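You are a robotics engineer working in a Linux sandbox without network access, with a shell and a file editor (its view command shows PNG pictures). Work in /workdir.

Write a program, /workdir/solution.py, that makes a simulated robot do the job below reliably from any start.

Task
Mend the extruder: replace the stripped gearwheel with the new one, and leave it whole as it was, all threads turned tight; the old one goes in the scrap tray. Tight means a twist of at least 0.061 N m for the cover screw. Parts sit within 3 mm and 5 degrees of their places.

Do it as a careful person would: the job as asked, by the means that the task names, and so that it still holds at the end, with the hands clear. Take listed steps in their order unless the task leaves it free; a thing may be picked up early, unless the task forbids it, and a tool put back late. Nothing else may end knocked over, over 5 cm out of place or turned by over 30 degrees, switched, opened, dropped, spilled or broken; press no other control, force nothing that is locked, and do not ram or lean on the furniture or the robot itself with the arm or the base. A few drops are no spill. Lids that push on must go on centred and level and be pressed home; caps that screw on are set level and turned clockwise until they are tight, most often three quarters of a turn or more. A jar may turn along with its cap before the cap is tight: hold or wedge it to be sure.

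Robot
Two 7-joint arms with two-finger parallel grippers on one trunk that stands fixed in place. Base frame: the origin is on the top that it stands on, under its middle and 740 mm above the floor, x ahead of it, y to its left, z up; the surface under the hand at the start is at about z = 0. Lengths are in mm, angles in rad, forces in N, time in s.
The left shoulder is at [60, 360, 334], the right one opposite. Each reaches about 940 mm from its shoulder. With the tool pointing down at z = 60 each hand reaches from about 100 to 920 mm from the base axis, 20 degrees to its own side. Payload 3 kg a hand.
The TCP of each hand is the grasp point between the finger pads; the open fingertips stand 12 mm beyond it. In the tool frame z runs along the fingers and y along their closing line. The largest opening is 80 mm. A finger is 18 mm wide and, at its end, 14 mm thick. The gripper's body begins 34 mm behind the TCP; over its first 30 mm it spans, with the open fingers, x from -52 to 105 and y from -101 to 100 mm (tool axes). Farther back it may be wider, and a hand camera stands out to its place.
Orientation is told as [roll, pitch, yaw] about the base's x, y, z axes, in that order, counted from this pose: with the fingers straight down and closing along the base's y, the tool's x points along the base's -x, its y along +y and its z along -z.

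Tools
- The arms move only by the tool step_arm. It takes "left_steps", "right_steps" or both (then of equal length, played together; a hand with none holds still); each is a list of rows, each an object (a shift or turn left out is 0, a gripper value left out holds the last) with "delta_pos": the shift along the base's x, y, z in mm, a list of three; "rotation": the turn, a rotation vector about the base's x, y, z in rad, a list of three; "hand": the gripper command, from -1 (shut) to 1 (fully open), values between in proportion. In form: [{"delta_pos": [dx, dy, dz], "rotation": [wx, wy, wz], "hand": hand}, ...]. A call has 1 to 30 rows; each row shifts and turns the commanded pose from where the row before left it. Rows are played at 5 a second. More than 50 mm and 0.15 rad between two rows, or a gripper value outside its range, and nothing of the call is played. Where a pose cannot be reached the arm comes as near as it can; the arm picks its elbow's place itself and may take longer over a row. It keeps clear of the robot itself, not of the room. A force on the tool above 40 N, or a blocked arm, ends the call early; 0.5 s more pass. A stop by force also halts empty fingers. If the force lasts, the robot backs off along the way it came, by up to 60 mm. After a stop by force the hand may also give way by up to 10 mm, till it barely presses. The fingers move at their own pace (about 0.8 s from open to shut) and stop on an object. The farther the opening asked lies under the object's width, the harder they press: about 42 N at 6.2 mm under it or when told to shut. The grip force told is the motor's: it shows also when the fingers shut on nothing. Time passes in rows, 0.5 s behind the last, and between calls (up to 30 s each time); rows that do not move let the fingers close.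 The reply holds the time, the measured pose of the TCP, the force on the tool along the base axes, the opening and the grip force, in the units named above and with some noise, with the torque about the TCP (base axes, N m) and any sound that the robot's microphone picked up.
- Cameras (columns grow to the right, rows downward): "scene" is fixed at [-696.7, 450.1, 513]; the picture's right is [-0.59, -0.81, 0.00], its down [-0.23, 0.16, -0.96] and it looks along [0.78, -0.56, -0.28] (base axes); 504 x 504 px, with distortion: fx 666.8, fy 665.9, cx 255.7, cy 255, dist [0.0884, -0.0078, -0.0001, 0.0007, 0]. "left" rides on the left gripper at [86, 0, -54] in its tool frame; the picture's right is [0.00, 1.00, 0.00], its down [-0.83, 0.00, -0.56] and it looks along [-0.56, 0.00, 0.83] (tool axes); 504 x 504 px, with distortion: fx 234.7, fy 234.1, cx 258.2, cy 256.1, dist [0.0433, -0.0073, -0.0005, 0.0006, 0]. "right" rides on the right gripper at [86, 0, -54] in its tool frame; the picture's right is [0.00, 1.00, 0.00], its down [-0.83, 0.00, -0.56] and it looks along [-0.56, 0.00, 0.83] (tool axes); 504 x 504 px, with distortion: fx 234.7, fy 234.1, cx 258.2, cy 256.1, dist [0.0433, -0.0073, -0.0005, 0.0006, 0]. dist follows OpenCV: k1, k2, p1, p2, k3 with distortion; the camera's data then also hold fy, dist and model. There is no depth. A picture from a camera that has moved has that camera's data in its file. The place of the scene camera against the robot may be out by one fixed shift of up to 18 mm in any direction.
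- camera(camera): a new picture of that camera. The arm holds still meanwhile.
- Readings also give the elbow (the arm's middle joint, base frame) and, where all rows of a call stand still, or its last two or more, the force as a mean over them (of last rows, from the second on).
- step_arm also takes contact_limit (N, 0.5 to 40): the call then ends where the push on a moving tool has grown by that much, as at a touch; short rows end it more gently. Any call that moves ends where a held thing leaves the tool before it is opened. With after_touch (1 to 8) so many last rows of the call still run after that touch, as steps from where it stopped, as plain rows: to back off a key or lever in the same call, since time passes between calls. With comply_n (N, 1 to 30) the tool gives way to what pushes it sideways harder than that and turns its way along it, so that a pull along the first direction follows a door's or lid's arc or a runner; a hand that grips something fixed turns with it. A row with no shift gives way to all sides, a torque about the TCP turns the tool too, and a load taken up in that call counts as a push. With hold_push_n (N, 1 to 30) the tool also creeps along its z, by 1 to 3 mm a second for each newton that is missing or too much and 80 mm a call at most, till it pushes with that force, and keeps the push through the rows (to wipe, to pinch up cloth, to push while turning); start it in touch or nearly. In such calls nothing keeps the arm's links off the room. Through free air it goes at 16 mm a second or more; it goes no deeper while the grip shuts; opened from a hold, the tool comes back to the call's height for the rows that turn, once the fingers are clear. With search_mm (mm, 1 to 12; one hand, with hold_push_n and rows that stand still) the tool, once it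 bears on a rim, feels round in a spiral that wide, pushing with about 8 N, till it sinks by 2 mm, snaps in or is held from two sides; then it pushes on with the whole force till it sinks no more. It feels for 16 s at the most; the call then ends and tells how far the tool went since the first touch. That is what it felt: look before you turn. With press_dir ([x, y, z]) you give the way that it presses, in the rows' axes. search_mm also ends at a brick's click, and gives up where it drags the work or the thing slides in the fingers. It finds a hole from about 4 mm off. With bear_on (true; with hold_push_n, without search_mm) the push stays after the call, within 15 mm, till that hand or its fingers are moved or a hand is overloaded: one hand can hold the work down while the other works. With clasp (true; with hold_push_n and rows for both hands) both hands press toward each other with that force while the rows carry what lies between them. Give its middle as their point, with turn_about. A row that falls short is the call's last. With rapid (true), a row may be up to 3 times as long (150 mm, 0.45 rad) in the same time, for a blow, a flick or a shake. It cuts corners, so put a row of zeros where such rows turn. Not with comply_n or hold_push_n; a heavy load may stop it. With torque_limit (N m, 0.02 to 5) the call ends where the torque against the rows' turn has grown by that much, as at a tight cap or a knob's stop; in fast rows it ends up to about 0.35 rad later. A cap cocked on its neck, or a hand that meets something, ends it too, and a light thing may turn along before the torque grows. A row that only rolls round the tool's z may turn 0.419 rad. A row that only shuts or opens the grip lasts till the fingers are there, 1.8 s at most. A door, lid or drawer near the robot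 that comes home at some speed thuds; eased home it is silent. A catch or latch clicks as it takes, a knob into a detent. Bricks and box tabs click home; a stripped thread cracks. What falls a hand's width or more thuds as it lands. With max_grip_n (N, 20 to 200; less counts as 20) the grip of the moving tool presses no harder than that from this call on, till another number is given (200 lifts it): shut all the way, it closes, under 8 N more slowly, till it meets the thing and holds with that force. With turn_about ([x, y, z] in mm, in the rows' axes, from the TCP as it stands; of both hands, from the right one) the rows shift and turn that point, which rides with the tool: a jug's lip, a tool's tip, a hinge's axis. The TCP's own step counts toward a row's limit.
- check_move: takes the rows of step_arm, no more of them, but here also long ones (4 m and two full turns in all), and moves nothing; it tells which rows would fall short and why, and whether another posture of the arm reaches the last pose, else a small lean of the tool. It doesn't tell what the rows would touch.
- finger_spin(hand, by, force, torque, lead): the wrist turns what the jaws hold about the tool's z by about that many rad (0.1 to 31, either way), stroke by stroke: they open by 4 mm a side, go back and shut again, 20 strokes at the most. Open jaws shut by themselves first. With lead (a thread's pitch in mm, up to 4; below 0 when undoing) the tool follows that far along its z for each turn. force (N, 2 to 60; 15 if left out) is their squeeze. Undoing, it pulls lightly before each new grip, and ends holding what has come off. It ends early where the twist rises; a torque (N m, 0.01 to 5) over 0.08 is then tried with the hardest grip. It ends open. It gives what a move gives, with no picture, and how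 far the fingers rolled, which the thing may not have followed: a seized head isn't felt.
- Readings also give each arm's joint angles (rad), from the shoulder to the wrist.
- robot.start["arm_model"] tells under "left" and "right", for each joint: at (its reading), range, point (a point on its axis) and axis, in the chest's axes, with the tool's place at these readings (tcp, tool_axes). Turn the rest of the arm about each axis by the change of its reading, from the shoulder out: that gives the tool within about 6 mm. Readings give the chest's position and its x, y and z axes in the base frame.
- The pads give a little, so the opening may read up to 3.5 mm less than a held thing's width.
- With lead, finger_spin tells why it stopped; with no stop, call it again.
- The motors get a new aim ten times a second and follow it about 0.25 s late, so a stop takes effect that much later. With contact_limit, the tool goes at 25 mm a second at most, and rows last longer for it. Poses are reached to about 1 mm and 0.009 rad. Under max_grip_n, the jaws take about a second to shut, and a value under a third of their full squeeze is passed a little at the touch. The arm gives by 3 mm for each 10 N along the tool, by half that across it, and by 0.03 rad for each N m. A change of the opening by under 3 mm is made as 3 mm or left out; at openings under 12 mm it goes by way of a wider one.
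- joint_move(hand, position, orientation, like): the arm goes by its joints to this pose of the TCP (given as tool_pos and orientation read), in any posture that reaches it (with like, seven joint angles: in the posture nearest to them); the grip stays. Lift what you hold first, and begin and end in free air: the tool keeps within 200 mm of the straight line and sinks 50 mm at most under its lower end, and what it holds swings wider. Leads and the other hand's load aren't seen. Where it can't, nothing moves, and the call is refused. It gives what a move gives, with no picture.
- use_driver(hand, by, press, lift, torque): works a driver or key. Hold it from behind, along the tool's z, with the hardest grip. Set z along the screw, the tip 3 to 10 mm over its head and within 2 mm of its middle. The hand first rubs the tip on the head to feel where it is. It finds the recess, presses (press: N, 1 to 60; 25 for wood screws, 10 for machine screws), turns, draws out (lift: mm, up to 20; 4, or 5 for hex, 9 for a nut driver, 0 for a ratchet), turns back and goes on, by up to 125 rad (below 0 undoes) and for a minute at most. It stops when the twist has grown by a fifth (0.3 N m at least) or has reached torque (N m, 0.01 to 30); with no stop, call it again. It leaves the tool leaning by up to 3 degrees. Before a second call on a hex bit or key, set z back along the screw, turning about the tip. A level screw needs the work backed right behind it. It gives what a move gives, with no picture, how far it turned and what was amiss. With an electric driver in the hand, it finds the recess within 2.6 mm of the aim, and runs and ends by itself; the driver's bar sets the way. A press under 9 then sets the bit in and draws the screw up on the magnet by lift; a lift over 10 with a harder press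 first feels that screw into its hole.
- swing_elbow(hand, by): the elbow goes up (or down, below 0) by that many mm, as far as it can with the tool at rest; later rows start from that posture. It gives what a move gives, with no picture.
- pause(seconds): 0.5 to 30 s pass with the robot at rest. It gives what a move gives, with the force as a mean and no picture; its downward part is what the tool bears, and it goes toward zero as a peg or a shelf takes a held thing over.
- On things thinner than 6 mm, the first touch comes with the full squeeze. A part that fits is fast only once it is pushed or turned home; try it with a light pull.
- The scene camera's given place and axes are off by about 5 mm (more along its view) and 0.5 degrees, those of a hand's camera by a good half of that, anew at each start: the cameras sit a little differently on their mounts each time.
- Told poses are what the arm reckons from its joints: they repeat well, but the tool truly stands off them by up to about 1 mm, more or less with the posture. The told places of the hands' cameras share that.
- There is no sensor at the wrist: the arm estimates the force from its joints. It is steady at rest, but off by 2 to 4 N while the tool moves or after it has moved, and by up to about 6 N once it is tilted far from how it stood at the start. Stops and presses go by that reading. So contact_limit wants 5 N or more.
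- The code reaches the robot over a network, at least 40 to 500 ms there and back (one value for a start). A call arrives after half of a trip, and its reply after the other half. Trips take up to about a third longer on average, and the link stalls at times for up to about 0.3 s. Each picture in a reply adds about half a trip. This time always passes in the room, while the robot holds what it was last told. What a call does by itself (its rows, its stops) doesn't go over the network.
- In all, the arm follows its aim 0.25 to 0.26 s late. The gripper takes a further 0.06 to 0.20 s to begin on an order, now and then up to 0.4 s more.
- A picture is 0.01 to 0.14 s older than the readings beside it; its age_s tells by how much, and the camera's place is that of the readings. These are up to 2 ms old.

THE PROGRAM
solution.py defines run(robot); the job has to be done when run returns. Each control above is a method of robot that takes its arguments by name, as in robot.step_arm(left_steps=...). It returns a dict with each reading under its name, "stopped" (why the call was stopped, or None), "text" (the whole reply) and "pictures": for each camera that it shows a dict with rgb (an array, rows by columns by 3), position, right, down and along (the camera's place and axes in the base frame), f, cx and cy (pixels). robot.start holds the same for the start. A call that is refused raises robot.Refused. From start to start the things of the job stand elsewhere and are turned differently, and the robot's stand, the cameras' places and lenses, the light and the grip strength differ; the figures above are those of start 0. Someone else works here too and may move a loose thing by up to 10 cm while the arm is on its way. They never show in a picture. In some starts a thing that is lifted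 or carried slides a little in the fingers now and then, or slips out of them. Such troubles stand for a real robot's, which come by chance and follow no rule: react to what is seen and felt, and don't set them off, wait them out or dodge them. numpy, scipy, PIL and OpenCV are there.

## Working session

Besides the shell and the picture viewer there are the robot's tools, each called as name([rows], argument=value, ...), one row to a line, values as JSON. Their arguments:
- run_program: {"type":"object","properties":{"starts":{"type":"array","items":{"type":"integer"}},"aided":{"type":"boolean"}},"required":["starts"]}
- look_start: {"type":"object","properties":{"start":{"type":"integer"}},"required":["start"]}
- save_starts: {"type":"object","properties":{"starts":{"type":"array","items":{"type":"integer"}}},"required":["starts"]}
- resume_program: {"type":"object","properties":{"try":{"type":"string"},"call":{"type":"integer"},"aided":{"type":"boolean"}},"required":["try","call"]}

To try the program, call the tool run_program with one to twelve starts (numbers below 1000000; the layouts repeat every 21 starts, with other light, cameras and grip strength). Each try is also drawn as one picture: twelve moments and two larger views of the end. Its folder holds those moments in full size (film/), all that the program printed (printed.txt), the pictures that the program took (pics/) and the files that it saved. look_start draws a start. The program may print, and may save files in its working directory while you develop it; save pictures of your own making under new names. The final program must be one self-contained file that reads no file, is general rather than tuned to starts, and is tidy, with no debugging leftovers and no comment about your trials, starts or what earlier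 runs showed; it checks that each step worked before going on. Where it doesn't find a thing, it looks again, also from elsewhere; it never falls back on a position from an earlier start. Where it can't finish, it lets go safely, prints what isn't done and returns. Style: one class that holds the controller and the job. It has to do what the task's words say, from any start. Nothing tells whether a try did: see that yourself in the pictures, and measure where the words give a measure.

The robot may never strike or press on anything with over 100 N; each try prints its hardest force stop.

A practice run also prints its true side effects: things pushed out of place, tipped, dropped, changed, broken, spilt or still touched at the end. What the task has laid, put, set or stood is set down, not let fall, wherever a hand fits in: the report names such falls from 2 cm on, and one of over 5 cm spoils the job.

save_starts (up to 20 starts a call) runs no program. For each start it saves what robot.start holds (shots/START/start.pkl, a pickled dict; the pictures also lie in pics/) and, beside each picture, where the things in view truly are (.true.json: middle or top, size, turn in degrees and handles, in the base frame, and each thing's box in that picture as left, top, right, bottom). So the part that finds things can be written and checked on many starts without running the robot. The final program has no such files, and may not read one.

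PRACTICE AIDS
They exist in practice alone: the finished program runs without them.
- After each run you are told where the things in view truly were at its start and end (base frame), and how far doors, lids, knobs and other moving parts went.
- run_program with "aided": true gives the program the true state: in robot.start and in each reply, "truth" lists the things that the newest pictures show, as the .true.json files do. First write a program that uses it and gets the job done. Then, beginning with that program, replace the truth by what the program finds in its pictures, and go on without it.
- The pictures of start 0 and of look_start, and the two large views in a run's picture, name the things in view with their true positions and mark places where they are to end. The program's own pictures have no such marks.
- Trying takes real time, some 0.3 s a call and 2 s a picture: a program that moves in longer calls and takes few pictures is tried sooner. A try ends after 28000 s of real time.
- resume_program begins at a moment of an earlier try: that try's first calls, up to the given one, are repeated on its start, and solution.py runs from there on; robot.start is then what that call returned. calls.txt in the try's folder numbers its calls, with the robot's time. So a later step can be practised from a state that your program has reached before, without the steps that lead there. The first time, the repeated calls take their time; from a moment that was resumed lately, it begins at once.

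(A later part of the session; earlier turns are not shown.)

```bash
cd /workdir && cat src/job.py src/tail.py
```

```text
    # ------------------------------------------------------------------ looking about

    def look_at(self, point, yaw=None, tilt=0.3, distance=135):
        """A picture of the point from a clear side, as near as may be to this yaw and tilt of the hand."""
        options = grid(np.arange(-4.8, 0.5, 0.2), np.arange(-0.2, 0.7, 0.2), distance * np.array([1, 1.25, 1.6, 2.1]))
        frames = turned(options[:, 0], options[:, 1]) @ FINGERS_DOWN
        cameras = point - options[:, 2:] * (frames @ CAMERA_AXIS)
        sight = point + np.arange(35, 135, 10)[:, None, None] * unit(cameras - point)
        hidden = np.any([(box_distance((sight - centre) @ axes, half) < rounding + 12).any(0)
                         for centre, axes, half, rounding in self.obstacles.values()], 0)
        costs = (4 * np.abs(options[:, 0] - (self.aim[3] if yaw is None else yaw)) + 15 * np.abs(options[:, 1] - tilt)
                 + 12 * options[:, 2] / distance + 25 * hidden)
        self.approach(np.c_[cameras - frames @ CAMERA_PLACE, options[:, :2]], costs)
        return self.picture()

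    def other_side(self):
        """A yaw from which a thing looks different than from this one."""
        return self.aim[3] + (1.6 if self.aim[3] < -2 else -1.6)

    def survey(self, poses=OVERVIEWS):
        """Picture the bench from above, and note what has to be kept clear of."""
        self.overviews = [self.picture() for pose in poses if self.travel(np.array(pose, float))]
        require(len(self.overviews) > 1, "the bench could not be looked over")
        self.note_surroundings()

    def look_for(self, shape, place, note, tilt=0.3):
        """Look closely at a thing and note its place; if it is not there, search the bench. Tells whether it was found."""
        for attempt in range(4):
            if attempt % 2:
                self.survey(OVERVIEWS if attempt == 1 else OVERVIEWS + MORE_OVERVIEWS)
                origin, axes = self.search(self.overviews, shape, place[0][2]) or place
                place = origin, axes @ turned(np.pi * (axes[:, 0] @ place[1][:, 0] < 0))
                note(place)
            picture = self.look_at(place[0] + shape.top * UP, -1.5 * attempt if attempt else None, tilt)
            found, seen = self.fit([self.past_load(picture)], shape.edges, place, reach=10)
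            if seen[0] > 0.6:
                note(found)
                return True
        return False

    def note_surroundings(self):
        for name, colour in (("red driver", RED), ("blue driver", BLUE)):
            spot = self.find_driver(self.overviews, colour)
            if spot is not None:
                self.obstacles[name] = (np.r_[spot, 112], np.eye(3), np.array([0, 0, 30]), 12.5)
                self.obstacles[name + " socket"] = (np.r_[spot, 40], np.eye(3), np.array([0, 0, 40]), 9)
        foot = self.find_leaflet(self.overviews)
        if foot is not None:
            axes = turned(foot[1], 0.47)
            self.obstacles["leaflet"] = (np.r_[foot[0], 0] + axes @ [30, 0, 150], axes, np.array([30, 218, 150]), 0)
        tray = self.search(self.overviews, TRAY, TRAY_TOP)
        if tray is not None:
            self.note_tray(tray)

    def note_tray(self, place):
        self.tray = place
        self.obstacles["tray"] = (place[0] - 13 * UP, place[1], np.array([42, 35, 5]), 8)

    def note_extruder(self, place):
        self.extruder = origin, axes = place
        self.obstacles["base plate"] = (origin - 76 * UP, axes, np.array([65, 50, 3]), 0)
        self.obstacles["body"] = (origin - 51 * UP, axes, np.array([35, 22, 26]), 0)
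        self.obstacles["shaft"] = (self.seat() + 19 * UP, axes, np.array([0, 0, 9]), 4)
        for index, screw in enumerate(SCREWS):
            self.obstacles[f"post {index}"] = (origin + axes @ screw - 22 * UP, axes, np.array([0, 0, 7]), 5.5)

    def note_cover(self, place):
        self.cover = origin, axes = place
        self.obstacles["cover"] = (origin - 7.5 * axes[:, 2], axes, np.array([33, 18, 5.5]), 2)
        self.obstacles["screws"] = (origin + 5 * axes[:, 2], axes, np.array([27, 0, 0.5]), 4.3)

    def note_closed(self, place):
        self.note_extruder(place)
        self.note_cover(place)

    def note_gear(self, name, place):
        self.gears[name] = origin, axes = place
        self.obstacles[name] = (origin + DISC_MIDDLE * axes[:, 2], axes, np.zeros(3), 13.5)
        self.obstacles[name + " shaft"] = (origin + 16 * axes[:, 2], axes, np.array([0, 0, 12]), 4)

    def seat(self):
        """Where the end of a gearwheel's stub belongs."""
        return self.extruder[0] + self.extruder[1] @ BUSH - 7 * UP

    def find_extruder(self):
        """Find the closed extruder, and learn from all sides of it how the camera sits on the hand."""
        self.obstacles["unseen"] = (np.array([350, -300, 0]), np.eye(3), np.array([500, 700, 280]), 0)
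        self.survey()
        if not {"red driver", "leaflet", "tray"} <= set(self.obstacles):
            self.survey(MORE_OVERVIEWS + OVERVIEWS)
        del self.obstacles["unseen"]
        for _ in range(3):
            place = self.search(self.overviews, COVER, COVER_TOP)
            if place is not None:
                self.note_closed(place)
                pictures = [self.look_at(place[0], yaw, tilt) for yaw, tilt in ((-4.6, 0), (-3, 0), (-1.6, 0), (0, 0), (-0.4, 0.5))]
                place, seen = self.fit_either_way(pictures, COVER.edges, place, reach=16)
                if np.median(seen) > 0.55:
                    self.note_closed(self.fit(pictures + self.overviews, COVER.edges, place, reach=14, calibrate=True)[0])
                    self.mount_slack = np.zeros(6)
                    self.note_surroundings()
                    return require(self.tray is not None, "the scrap tray was not found")
            self.survey(MORE_OVERVIEWS + OVERVIEWS)
        require(False, "the extruder was not found")

    # ------------------------------------------------------------------ picking up and setting down

    def lost_load(self):
        return self.held is not None and self.width < self.held_width - 5

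    def hold(self, place, points, widths):
        """Shut the fingers on the thing at this place, which has these points. Tells whether they have it."""
        self.held_width = self.grip(0)
        if not widths[0] < self.held_width < widths[1]:
            return False
        self.held_points = points
        self.note_held(place)
        return True

    def note_held(self, place):
        tcp, frame = self.measured()[:3], self.measured_frame()
        self.held = ((place[0] - tcp) @ frame, frame.T @ place[1])
        self.load = self.held_points @ self.held[1].T + self.held[0]

    def held_place(self):
        frame = self.measured_frame()
        return self.measured()[:3] + frame @ self.held[0], frame @ self.held[1]

    def release(self, rise=26):
        """Open the fingers as far as they were before they shut, and draw them up."""
        self.grip(self.last_opening)
        self.held, self.load = None, np.zeros((0, 3))
        self.move(raised(self.aim, rise), step=7)

    def poses_to_set(self, origins, headings):
        """Hand poses that would put the held thing at these origins and headings, as upright as the hand can lean."""
        hand = self.held[1].T @ FINGERS_DOWN
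        tilt = np.clip(np.arctan2(-hand[2, 0], hand[2, 2]), -0.44, 0.75)
        poses = hand_poses(np.atleast_2d(origins), np.atleast_1d(headings) + np.arctan2(-hand[0, 1], hand[1, 1]), tilt)
        poses[:, :3] -= tool_frame(poses) @ self.held[0]
        return poses

    def poses_to_rest(self, spots, headings):
        """The same, with the held thing's lowest point as high as the spots."""
        poses = self.poses_to_set(spots, headings)
        poses[:, 2] = spots[:, 2] - (self.load @ tool_frame(poses[0])[2]).min()
        return poses

    def lower(self, pose, beyond=0.0, slow_from=0.0):
        """Go down to the pose and beyond it, till something is touched. Returns the height left above the pose."""
        stopped = self.aim[2] > pose[2] + slow_from + 1 and self.move(raised(pose, slow_from), step=5, contact_limit=8)
        if slow_from and not stopped:
            self.move(raised(pose, -beyond), step=1, contact_limit=6)
        return self.measured()[2] - pose[2]

    def feel_home(self, pose, depth, spread, tries):
        """Lower the held thing at one likely spot round the pose after another, till it goes in and is pressed home.

        It lies depth mm high where it misses. spread tells how far off it may be, ahead of the hand and to its side.
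        """
        spots = grid(np.arange(-4, 4.1, 0.2), np.arange(-4, 4.1, 0.2), [0])
        chance = np.exp(-0.5 * length(spots[:, :2] / spread) ** 2)
        spots = spots @ turned(pose[3]).T
        for _ in range(tries):
            target = pose + np.r_[spots[chance.argmax()], 0, 0]
            if not self.move(raised(target, depth + 4), step=4, contact_limit=8):
                self.settle()
            if self.lower(target, 2, depth + 4) < depth - 1.2:
                self.move(raised(target, -6), step=1, contact_limit=10)
            if self.lost_load() or self.measured()[2] < pose[2] + 0.4 * depth:
                return not self.lost_load()
            chance *= 1 - 0.9 * np.exp(-(length(spots[:, :2] + pose[:2] - self.measured()[:2]) / 0.9) ** 4)
            chance *= 1 - 0.3 * np.exp(-(length(spots[:, :2] + pose[:2] - target[:2]) / 0.5) ** 2)
            self.move(np.r_[self.aim[:2], pose[2] + depth + 4, pose[3:]], step=4)
        return False

    def free_spots(self, size):
        """Hand poses that would rest the held thing on the bare bench with that much room, and what speaks against each."""
        def gaps(points, names=self.obstacles):
            return np.min([box_distance((points - centre) @ axes, half) - rounding
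                           for centre, axes, half, rounding in map(self.obstacles.get, names)], 0)

        spots = grid(np.arange(30, 400, 8), np.arange(-450, 100, 8), [0], heading(self.extruder[1]) + np.arange(8) * np.pi / 4)
        spots, headings = np.hsplit(spots[gaps(spots[:, :3]) > 30], [3])
        poses = self.poses_to_rest(spots, headings[:, 0])
        footprints = grid(*np.linspace(-0.5, 0.5, 7) * np.c_[[*size]], [0]) @ turned(headings[:, 0]).transpose(0, 2, 1)
        free = on_map(self.bare_bench(self.overviews), spots[:, None] + 0.85 * footprints).min(1)
        room = self.robot_clearance(poses, SHOULDER_ANGLES)
        costs = length((spots - self.aim[:3])[:, :2]) / 18 - 4 * np.log(free.clip(1, 20)) + 200 * (free < 1) + (60 - room).clip(0) / 6
        for name, wanted in ((NEW, 120), ("leaflet", 90), ("red driver socket", 100), ("blue driver socket", 100)):
            if name in self.obstacles:
                costs += (wanted - gaps(spots, [name])).clip(0) / 5
        best = np.argsort(costs + 1000 * (room < 4))[:2000]
        best = best[gaps(spots[best, None] + footprints[best]).min(1) > 10]
        return poses[best], costs[best]

    def set_aside(self, size, see_held):
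        """Set the held thing down on a free spot of the bench. Returns its place, or None if the hand has lost it."""
        poses, costs = self.free_spots(size)
        costs += 15 * (self.clearance(poses * [1, 1, 1, 1, -1] + [0, 0, 0, 0, 0.3], (), SHOULDER_ANGLES) < 4)  # for the next grip
        for tries_left in (2, 1, 0):
            pose = self.approach(poses, costs, 24, ())
            if self.lost_load():
                return None
            require(pose is not None, "there is no free place to set it down")
            see_held()
            origin, axes = self.held_place()
            on_something = self.lower(self.poses_to_rest(origin[None] * [1, 1, 0], heading(axes))[0], 8, 12) > 2.8
            if self.lost_load():
                return None
            if not (on_something and tries_left):
                break
            costs += 100 * (length((poses - pose)[:, :2]) < 50)
            self.move(raised(self.aim, 24), step=6)
        place = self.held_place()
        self.release()
        return place

    # ------------------------------------------------------------------ the screws

    def see_closed_extruder(self):
        shape = COVER._replace(edges=cover_edges(self.lifts))
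        require(self.look_for(shape, self.extruder, self.note_closed), "the extruder is no longer to be found")

    def see_screws(self):
        """Look at the screws from the side, and note how far each stands above its seat."""
        sides = heading(self.extruder[1]) + np.pi * np.arange(-2.5, 2)
        sides = sides[(sides > -4.4) & (sides < 0.6)]
        for _ in range(2):
            pictures = [self.look_at(self.extruder[0], sides[np.abs(sides - self.aim[3]).argmin()], -0.1)]
            place, seen = self.fit(pictures, cover_edges(self.lifts), self.extruder)
            if seen[0] > 0.55:
                break
            self.see_closed_extruder()
        self.note_closed(place)
        lifts = self.screw_lifts(pictures, place)
        self.lifts = np.where(lifts > 3.3, SCREW_TRAVEL, lifts.clip(0))

    def screw_grip(self, index):
        return self.extruder[0] + self.extruder[1] @ SCREWS[index] + SCREW_GRIP * UP

    def stroke_ends(self, spot, shoulders=None):
        """The two hand poses at the ends of the longest clear turn of the fingers round this spot."""
        poses = np.array([[*spot, yaw, 0.0] for yaw in np.arange(-5.4, 0.8, 0.05)])
        if shoulders is None:
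            self.turn_right_shoulder(poses)
        clear = np.minimum(*(self.clearance(raised(poses, height), ON_COVER, shoulders) for height in (0, 22))) > 4
        ends = np.flatnonzero(np.diff(np.r_[False, clear, False])).reshape(-1, 2)
        return poses[ends[np.diff(ends).argmax()] - [0, 1]] if len(ends) else poses[[0, 0]]

    def hover_over_screw(self, index, way):
        """Go to just above a screw. Returns the ends of a stroke that undoes it, or, with a way of -1, does it up."""
        self.grip(SCREW_OPENING)
        for _ in range(14):
            first, last = self.stroke_ends(self.screw_grip(index))[::way]
            require(abs(last[3] - first[3]) > 0.3, "there is no room to turn a cover screw")
            if not self.travel(raised(first, 22), [first, last]):
                continue
            place = self.confirm(cover_edges(self.lifts), self.extruder)
            if place is None:
                self.see_closed_extruder()
                if length(self.screw_grip(index) - first[:3]) > 3 or not self.travel(raised(first, 22)):
                    continue
            self.note_closed(place or self.extruder)
            first[:3] = last[:3] = self.screw_grip(index)
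            return first, last
        require(False, "a cover screw is out of reach")

    def turn_screw(self, index, turns):
        """Turn a screw with the fingers, stroke by stroke; turns above zero undo it.

        Tells whether, having been done up, it then stood a test of its twist.
        """
< truncated lines 275-436 >
...over down on a free spot; if it slips out of the fingers, fetch it again."""
        for _ in range(4):
            self.see_held_cover()
            place = self.set_aside((70, 60), self.see_held_cover)
            if place is not None:
                return self.note_cover((np.r_[place[0][:2], COVER_LEGS], turned(heading(place[1]))))
            origin, axes = self.held_place()
            self.release(15)
            over_body = box_distance((origin - self.extruder[0]) @ self.extruder[1] * [1, 1, 0], np.array([30, 18, 1])) < 0
            self.note_cover((np.r_[origin[:2], COVER_TOP + 3 if over_body else COVER_LEGS], turned(heading(axes))))
            self.pick_up_cover()
        require(False, "the cover kept slipping out of the fingers")

    def take_off_cover(self):
        for _ in range(4):
            self.undo_screws()
            self.survey()
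            self.first_overviews = self.overviews
            self.note_gear(NEW, (np.r_[self.gear_spots(None)[0][:2], 0], np.eye(3)))
            if self.lift_off_cover():
                break
        else:
            require(False, "the cover did not come off")
        self.lay_cover_aside()

    def put_on_cover(self):
        for _ in range(4):
            self.see_open_extruder(OPEN_EXTRUDER)
            self.pick_up_cover(self.extruder)
            if self.approach(self.poses_to_set(self.extruder[0], heading(self.extruder[1])), 0, 28, ON_COVER) is not None:
                self.see_held_cover()
                pose = self.poses_to_set(self.extruder[0], heading(self.extruder[1]))[0]
                self.move(raised(pose, 26), step=5)
                if self.feel_home(pose, 5, (1.0, 0.8), 12):
                    self.lifts = np.full(2, SCREW_TRAVEL)
                    self.note_cover(self.extruder)
                    return self.release()
                self.move(raised(pose, 28), step=6)
            self.lay_cover_aside()
            self.fit_new_gear()
        require(False, "the cover did not go on")

    # ------------------------------------------------------------------ the gearwheels

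    def see_open_extruder(self, shape):
        require(self.look_for(shape, self.extruder, self.note_extruder, 0.5), "the open extruder is no longer to be found")

    def gear_spots(self, last_seen):
        """Points at which the pictures of the bench suggest a gearwheel, the likeliest first."""
        colours, shown = self.bench_maps(self.overviews, lambda image: np.ptp(blurred(image, 1.5), axis=2) / (image.mean(2) + 15), 15.0)
        score = self.roundness(self.overviews) - (mean_where(colours, shown) - 0.3).clip(0, 0.3)
        if last_seen is not None:
            score += 6 * self.changes(self.first_overviews, self.overviews).clip(0, 0.1) - length(BENCH - last_seen[:2]) / 1000
        points = np.dstack([BENCH, np.full(BENCH.shape[:2], DISC_MIDDLE)])
        for name in {"cover", "red driver socket", "blue driver socket", "leaflet", "body"} & set(self.obstacles):
            centre, axes, half, rounding = self.obstacles[name]
            score[box_distance((points - centre) @ axes, half) < rounding + 6] = -1
        return [np.r_[spot, DISC_MIDDLE] for spot in peaks(score, -0.9, 7)]

    def see_gear(self, name, point):
        """Look from above and aslant for this gearwheel near the point, and note its place. Tells whether it is there."""
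        pictures = []
        for side in (None, self.other_side()):
            pictures += [self.look_at(point, side, 0.6), self.look_at(point, tilt=-0.1)]
            place, score = self.gear_near(pictures, point)
            if not GEAR_HINT < score < GEAR_PLAIN:
                break
        if score < GEAR_SEEN or (self.brownness(pictures, place) > 0.19) != (name == OLD):
            return False
        self.note_gear(name, place)
        self.gear_pictures = pictures
        return True

    def find_gear(self, name):
        """Find a gearwheel where it was seen last, or else wherever it has got to."""
        origin, axes = self.gears[name]
        last_seen = origin + DISC_MIDDLE * axes[:, 2]
        if name in self.obstacles and self.see_gear(name, last_seen):
            return
        for poses in [OVERVIEWS, OVERVIEWS + MORE_OVERVIEWS] * 2:
            self.survey(poses)
            spots = self.gear_spots(last_seen)
            spots.insert(2, self.seat() + 15 * UP)
            for point in spots:
                self.note_gear(name, (point - DISC_MIDDLE * UP, np.eye(3)))
                if self.see_gear(name, point):
                    return
        require(False, f"the {name} was not found")

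    def gear_grasps(self, place, options):
        """Hand poses for the rim of a gearwheel, from rows of yaw, tilt and offset ahead of the hand."""
        origin, axes = place
        yaw, tilt, offset = options.T
        if axes[2, 2] > UPRIGHT:
            height = 8.5 - 2.5 * np.abs(tilt).clip(0, 0.6) + finger_depth(tilt) - DISC_MIDDLE
            reach = (5 * np.sin(tilt) + offset)[:, None] * turned(yaw)[:, :, 0] + height[:, None] * UP
            return hand_poses(origin + DISC_MIDDLE * axes[:, 2] + reach, yaw, tilt)
        poses = hand_poses(origin + DISC_MIDDLE * axes[:, 2] + 8 * turned(yaw, tilt)[:, :, 2], yaw, tilt)
        poses[:, 2] = np.maximum(poses[:, 2], origin[2] + (GEAR_POINTS @ axes[2]).min() + 2 + finger_depth(tilt))
        return poses

    def grip_gear(self, name):
        """Take a gearwheel by its rim and lift it, so that it can be stood upright. Tells whether the hand has it."""
        origin, axes = place = self.gears[name]
        self.grip(GEAR_OPENING if axes[2, 2] > UPRIGHT else GEAR_OPENING + 6)
        tilts, close_to = np.arange(-0.5, 0.85, 0.1), [name, name + " shaft", "body", "shaft"]
        if axes[2, 2] > UPRIGHT:
            options = grid(np.arange(-5.4, 0.8, 0.1), tilts, [0, -4, 4])
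            at_seat = self.clearance(self.gear_grasps((self.seat(), np.eye(3)), options[::3]), close_to, SHOULDER_ANGLES)
            unfit = np.tile(np.repeat(at_seat.reshape(-1, len(tilts)).max(0) < 4, 3), len(options) // (3 * len(tilts)))
            costs = np.abs(options) @ [0, 10, 0.6] + 30 * unfit
        else:
            options = grid(heading(axes) + np.arange(40) * np.pi / 20, tilts, [0])
            aside = options[:, 0] - heading(axes)
            needed = options[:, 1] - np.arccos(axes[2, 2]) * np.sign(np.cos(aside))
            costs = (3 * np.abs(options[:, 1]) + 15 * np.abs(np.sin(aside))
                     + np.where(np.abs(np.sin(aside)) < 0.35, 25 * (np.abs(needed - 0.15) - 0.45).clip(0), 60))
        grasps = self.gear_grasps(place, options)
        pose = self.approach(grasps, costs, 28, close_to)
        if pose is None:
            return False
        picture = self.picture()
        middle, level = origin + DISC_MIDDLE * axes[:, 2], axes[2, 2] > 0.996
        axis = UP if level else axes[:, 2]
        if self.fit_gear([picture], middle, axis, [1, 1, 0, 0, 0, 0])[1] < GEAR_HINT:
            return False
        (origin, axes), _ = self.fit_gear(self.gear_pictures + [picture], middle, axis, [1, 1, 1] + [0 if level else 0.05] * 3)
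        pose = self.gear_grasps((origin, axes), options[None, length(grasps - pose).argmin()])[0]
        left = self.lower(pose)
        hand = turned(self.measured()[3])
        middle = origin + DISC_MIDDLE * axes[:, 2]
        middle -= (middle - self.measured()[:3]) @ hand[:, 1] * hand[:, 1]
        if abs(axes[:, 2] @ hand[:, 1]) < 0.35:  # the fingers set it square
            axes = turned(heading(hand), np.arctan2(axes[:, 2] @ hand[:, 0], axes[2, 2]))
        if left > 2.5 or not self.hold((middle - DISC_MIDDLE * axes[:, 2], axes), GEAR_POINTS, (18, 35)):
            self.failed.append(pose)
            self.release()
            return False
        del self.obstacles[name], self.obstacles[name + " shaft"]
        self.first_sight = self.sight_held_gear()
        self.gripped = self.held
        self.move(raised(self.aim, 10), step=3, contact_limit=12)
        self.move(raised(pose, 38 if origin[2] > 30 else 24), step=6)
        return True

    def sight_held_gear(self):
        """Where the disc's middle shows in the tool frame, as x and z, how far the axis leans there, and the score."""
        origin, axes = self.held_place()
        (origin, axes), score = self.fit_gear([self.picture()], origin + DISC_MIDDLE * axes[:, 2], axes[:, 2],
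                                              [2.5, 0.4, 2.5, 0, 0.15, 0], self.measured_frame())
        middle, axis = np.array([origin + DISC_MIDDLE * axes[:, 2] - self.measured()[:3], axes[:, 2]]) @ self.measured_frame()
        return np.array([middle[0], middle[2], np.arctan2(-axis[0], -axis[2]), score])

    def see_held_gear(self):
        """Check whether the gearwheel has slid in the fingers since they shut, and allow for it. Tells whether it has."""
        sight = self.sight_held_gear()
        x, z, lean, _ = sight - self.first_sight
        if min(sight[3], self.first_sight[3]) < GEAR_SEEN or abs(0.57 * x + 0.82 * z) < 0.9 and abs(wrap(lean)) < 0.07:
            return False
        origin, axes = self.gripped
        middle, axes = origin + DISC_MIDDLE * axes[:, 2] + [x, 0, z], turned(0.0, lean) @ axes
        frame = self.measured_frame()
        self.note_held((self.measured()[:3] + frame @ (middle - DISC_MIDDLE * axes[:, 2]), frame @ axes))
        return True

    def let_go_of_gear(self, name):
        """After a gearwheel has left the fingers by itself: note about where, and get the hand clear."""
        self.gears[name] = self.held_place()
        self.release(10)

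    def in_tray(self, name):
        middle = (self.obstacles[name][0] - self.tray[0]) @ self.tray[1]
        return box_distance(middle + 10 * UP, np.array([44, 37, 10])) < 0

    def put_in_tray(self):
        """Set the held gearwheel down in the middle of the scrap tray."""
        for _ in range(3):
            headings = heading(self.tray[1]) + np.arange(0, 2 * np.pi, 0.2)
            spots = np.tile(self.tray[0] - TRAY_DEPTH * UP, (len(headings), 1))
            pose = self.approach(self.poses_to_rest(spots, headings), 0, 50, ["tray"])
            if self.lost_load():
                return self.let_go_of_gear(OLD)
            place = None if pose is None else self.confirm(TRAY.edges, self.tray)
            if place is not None:
                self.see_held_gear()
                origin, axes = self.held_place()
                self.lower(self.poses_to_rest(place[0][None] - TRAY_DEPTH * UP, heading(axes))[0], 6, 10)
                self.note_gear(OLD, self.held_place())
                return self.release(45)
            self.look_for(TRAY, self.tray, self.note_tray)
        require(False, "the scrap tray could not be reached")

    def scrap_old_gear(self):
        self.see_open_extruder(OPEN_EXTRUDER)
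        self.note_gear(OLD, (self.seat(), np.eye(3)))
        for _ in range(7):
            self.find_gear(OLD)
            if self.in_tray(OLD):
                return
            if self.grip_gear(OLD):
                self.put_in_tray()
        require(False, "the stripped gearwheel did not get into the tray")

    def insert_gear(self):
        """Put the held gearwheel's stub into the bush. Tells whether it went home; the hand still holds it."""
        headings = np.arange(0, 2 * np.pi, 0.1)
        poses = self.poses_to_set(np.tile(self.seat(), (len(headings), 1)), headings)
        costs = np.abs(poses[:, 3] + np.pi / 2)
        for _ in range(3):
            pose = self.approach(poses, costs, 38, ["body", "shaft"])
            if pose is None:
                return False
            place = self.confirm(EMPTY_EXTRUDER.edges, self.extruder)
            if place is not None:
                break
            costs += 10 * (np.abs(poses[:, 3] - pose[3]) < 1)
        else:
            return False
        self.note_extruder(place)
        slid = self.see_held_gear()
        pose = self.poses_to_set(self.seat(), heading(self.held_place()[1]))[0]
        self.move(raised(pose, 34), step=5)
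        if self.feel_home(pose, 7, (1.4 if slid else 0.9, 0.6), 8):
            return True
        self.move(raised(pose, 38), step=6)
        return False

    def fit_new_gear(self):
        for _ in range(12):
            self.see_open_extruder(OPEN_EXTRUDER if self.is_seated(NEW) else EMPTY_EXTRUDER)
            self.find_gear(NEW)
            if self.is_seated(NEW):
                return
            upright = self.gears[NEW][1][2, 2] > UPRIGHT
            if not self.grip_gear(NEW):
                continue
            if upright and self.insert_gear():
                self.note_gear(NEW, self.held_place())
                self.release(32)
            elif self.lost_load() or (place := self.set_aside((50, 50), self.see_held_gear)) is None:
                self.let_go_of_gear(NEW)
            else:
                self.note_gear(NEW, place)
        require(False, "the new gearwheel did not go in")

    def is_seated(self, name):
        origin, axes = self.gears[name]
        return length(origin - self.seat()) < 3.5 and axes[2, 2] > 0.99

    # ------------------------------------------------------------------ the job

    def prepare(self):
        lift = (450 - self.state["right_tool_pos"][2]) / 6
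        self.call("step_arm", right_steps=[{"delta_pos": [0, 0, lift]}] * 6)
        self.move(np.r_[self.aim[:2], 380, self.aim[3:]])
        require(any(self.park_right_arm(angle) for angle in SHOULDER_ANGLES), "the right arm could not be parked")
        self.find_extruder()
        self.home = self.extruder
        self.make_reachable()

    def withdraw(self):
        """Set down whatever is still in the hand, and take the hand clear."""
        if self.held is not None:
            with contextlib.suppress(RuntimeError):
                self.set_aside((70, 60), lambda: None)
        if self.held is not None:
            if not self.lost_load():
                self.lower(raised(self.aim, 12 - self.aim[2]))
            self.release()
        if not self.travel(np.r_[OPEN_AIR, self.aim[3], 0]):
            self.move(raised(self.aim, 40), contact_limit=10)

    def run(self):
        steps = [("finding the extruder", self.prepare), ("taking off the cover", self.take_off_cover),
                 ("scrapping the stripped gearwheel", self.scrap_old_gear), ("fitting the new gearwheel", self.fit_new_gear),
                 ("putting on the cover", self.put_on_cover), ("tightening the screws", self.tighten_screws),
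                 ("setting the extruder back in its place", lambda: self.shift_extruder(self.home))]
        try:
            while steps:
                steps[0][1]()
                steps.pop(0)
            print("The extruder is mended.")
        except (RuntimeError, self.robot.Refused) as trouble:
            print(f"Stopped, as {trouble}. Not done: {', '.join(name for name, _ in steps)}.")
        finally:
            self.withdraw()


def run(robot):
    ExtruderRepair(robot).run()
```

```bash
cd /workdir && sed -n 268,440p src/job.py
```

```text
        require(False, "a cover screw is out of reach")

    def turn_screw(self, index, turns):
        """Turn a screw with the fingers, stroke by stroke; turns above zero undo it.

        Tells whether, having been done up, it then stood a test of its twist.
        """
        first, last = self.hover_over_screw(index, 1 if turns > 0 else -1)
        strokes = int(np.ceil(2 * np.pi * turns / (last[3] - first[3])))
        last[3] = first[3] + 2 * np.pi * turns / strokes
        heights = self.lifts[index] + PITCH * turns * np.arange(strokes + 1) / strokes
        plan = [(start, end, {}) for start, end in zip(heights.clip(0, SCREW_TRAVEL), heights[1:].clip(0, SCREW_TRAVEL + 1))]
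        why = None
        if turns < 0 and self.lifts[index] < SEATED:
            plan += [(0, 0, {"torque_limit": TEST_TWIST})] * 3
        self.move(raised(first, 14), step=5)
        if self.lower(raised(first, heights[0])) < 2:
            for start, end, test in plan:
                self.move(raised(first, start), step=52)
                if not 4.5 < self.grip(0) < 10:
                    break
                why = self.move(raised(last, end), step=26 if test else 52, **test)
                self.grip(SCREW_OPENING)
                self.lifts[index] = min(end, SCREW_TRAVEL)
                if why:
                    break
        self.release(first[2] + 22 - self.aim[2])
        return "torque" in (why or "")

    def undo_screws(self):
        for index in (0, 1):
            for _ in range(4):
                self.turn_screw(index, (SCREW_TRAVEL - self.lifts[index]) / PITCH + 1.6)
                self.see_screws()
                if self.lifts[index] == SCREW_TRAVEL:
                    break
            else:
                require(False, "a cover screw did not come undone")

    def tighten_screws(self):
        """Run both screws down, then turn on till the fingers slip on their heads, and test the twist."""
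        for index in (0, 1):
            for _ in range(4):
                self.turn_screw(index, -self.lifts[index] / PITCH - 1)
                self.see_screws()
                if self.lifts[index] < SEATED:
                    break
            else:
                require(False, "a cover screw did not go down")
        tight = [any(self.turn_screw(index, -self.lifts[index] / PITCH - 1) for _ in range(3)) for index in (1, 0)]
        self.see_screws()
        require(all(tight) and self.lifts.max() < SEATED, "a cover screw could not be shown to be tight")

    # ------------------------------------------------------------------ the cover

    def grip_cover(self, also_at=None):
        """Take the cover by its edges, in a way that would suit a second place too. Tells whether the hand has it."""
        def grasps(place):
            return hand_poses(place[0] + options[:, :1] * place[1][:, 0] + (finger_depth(options[:, 2:]) - 12.5) * UP,
                              heading(place[1]) + options[:, 1], options[:, 2])

        tilts = np.arange(-0.4, 0.5, 0.1)
        for size, options in ((40, grid([0, -8, 8], [0, np.pi], tilts)), (70, grid([0], [-np.pi / 2, np.pi / 2], tilts))):
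            self.grip(min(size + 16, 80))
            room = np.inf if also_at is None else self.clearance(grasps(also_at), ON_COVER, SHOULDER_ANGLES)
            pose = self.approach(grasps(self.cover), np.abs(options) @ [0.3, 0, 15], 26, ON_COVER, room)
            if pose is None:
                continue
            chosen = length(grasps(self.cover) - pose).argmin()
            place = self.confirm(cover_edges(self.lifts), self.cover)
            if place is None:
                return False
            self.note_cover(place)
            pose = grasps(place)[chosen]
            self.move(raised(pose, 22), step=5)
            if self.lower(pose) < 2 and self.hold(place, COVER_POINTS, (size - 4, size + 2)):
                del self.obstacles["cover"], self.obstacles["screws"]
                return True
            self.failed.append(pose)
            self.release()
        return False

    def see_held_cover(self):
        """Measure how the cover sits in the fingers; a large slide is believed only if it fits far better."""
        pictures, place = [self.picture()], self.held_place()
        near, near_seen = self.fit(pictures, COVER.edges, place, [1, 1, 0.4, 0.02, 0.02, 0.01], 6)
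        slid, slid_seen = self.fit(pictures, COVER.edges, place, [4, 4, 4, 0.1, 0.1, 0.03], 14)
        if slid_seen[0] > max(near_seen[0] + 0.12, 0.35):
            self.note_held(slid)
        elif near_seen[0] > 0.15:
            self.note_held(near)

    def make_reachable(self):
        """Where the arm cannot work on both screws, shift the extruder a little, clear of the things round it."""
        origin, axes = self.extruder
        yaws = np.arange(-4.8, 0.4, 0.2)

        def room(shift):
            return min(np.median(self.robot_clearance(hand_poses(np.tile(self.screw_grip(index) + shift, (len(yaws), 1)), yaws, 0),
                                                      SHOULDER_ANGLES)) for index in (0, 1))

        if room(0) < 10:
            plate = box_surface((-65, 65, -50, 50, -76, -75), 10) @ axes.T + origin
            others = [self.obstacles[name] for name in self.obstacles if name not in ON_COVER + ["base plate"]]
            shifts = [shift for shift in grid(np.arange(-36, 37, 4), np.arange(-36, 37, 4), [0]) if length(shift) < 40 and all(
                box_distance((plate + shift - centre) @ axes, half).min() > rounding + 4 for centre, axes, half, rounding in others)]
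            self.shift_extruder((origin + max(shifts, key=room, default=0), axes))

    def shift_extruder(self, place):
        """Carry the closed extruder by its cover, just above the bench, till it stands at this place."""
        for _ in range(3):
            off, turn = place[0] - self.extruder[0], wrap(heading(place[1]) - heading(self.extruder[1]))
            if length(off) < 2.5 and abs(turn) < 0.07 or length(off) > 48:
                return
            if self.grip_cover(place):
                pose = np.r_[place[0] + turned(turn) @ (self.aim[:3] - self.cover[0]), self.aim[3] + turn, self.aim[4]]
                self.play([*between(self.aim, raised(self.aim, 7), 2), *between(raised(self.aim, 7), raised(pose, 7), 4)])
                self.move(np.r_[self.aim[:2], pose[2], self.aim[3:]], step=1)
                origin, axes = self.held_place()
                self.note_closed((np.r_[origin[:2], COVER_TOP], turned(heading(axes))))
                self.release()
            self.see_closed_extruder()

    def lift_off_cover(self):
        """Take the cover off the extruder. Tells whether it came; if a screw still holds it, it is let go again."""
        if not self.grip_cover():
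            self.see_closed_extruder()
            require(self.grip_cover(), "the cover could not be gripped")
        pose = self.aim
        if self.move(raised(pose, 12), step=1.2, contact_limit=7) and not self.lost_load():
            self.lower(pose)
            self.note_cover(self.extruder)
            self.release()
            return False
        self.lifts = np.zeros(2)
        self.move(raised(pose, 28), step=6)
        return True

    def see_cover(self, place, slack):
        """Look from two sides for the loose cover about this place, and note how it lies. Tells whether it is there."""
        self.note_cover(place)
        pictures = [self.look_at(place[0])]
        pictures.append(self.look_at(place[0], self.other_side(), 0.1))
        place, seen = self.fit_either_way(pictures, COVER.edges, place, slack, 12)
        if seen.mean() > 0.6:
            self.note_cover(place)
        return seen.mean() > 0.6

    def find_cover(self):
        """Find the loose cover where it was set down, or else wherever it has got to."""
        if self.see_cover(self.cover, LOOSE):
            return
        for poses in (OVERVIEWS, OVERVIEWS + MORE_OVERVIEWS):
            self.survey(poses)
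            for height in (COVER_LEGS + 2, COVER_TOP + 5, 35, 62):
                place = self.search(self.overviews, COVER, height, LOOSE)
                if place is not None and self.see_cover(place, LOOSE):
                    return
        require(False, "the cover was not found lying upright")

    def pick_up_cover(self, also_at=None):
        for _ in range(4):
            self.find_cover()
            if self.grip_cover(also_at):
                return self.move(raised(self.aim, 28 if self.aim[2] > 25 else 20), step=6)
        require(False, "the cover could not be picked up")

    def lay_cover_aside(self):
        """Set the held cover down on a free spot; if it slips out of the fingers, fetch it again."""
        for _ in range(4):
            self.see_held_cover()
            place = self.set_aside((70, 60), self.see_held_cover)
            if place is not None:
```

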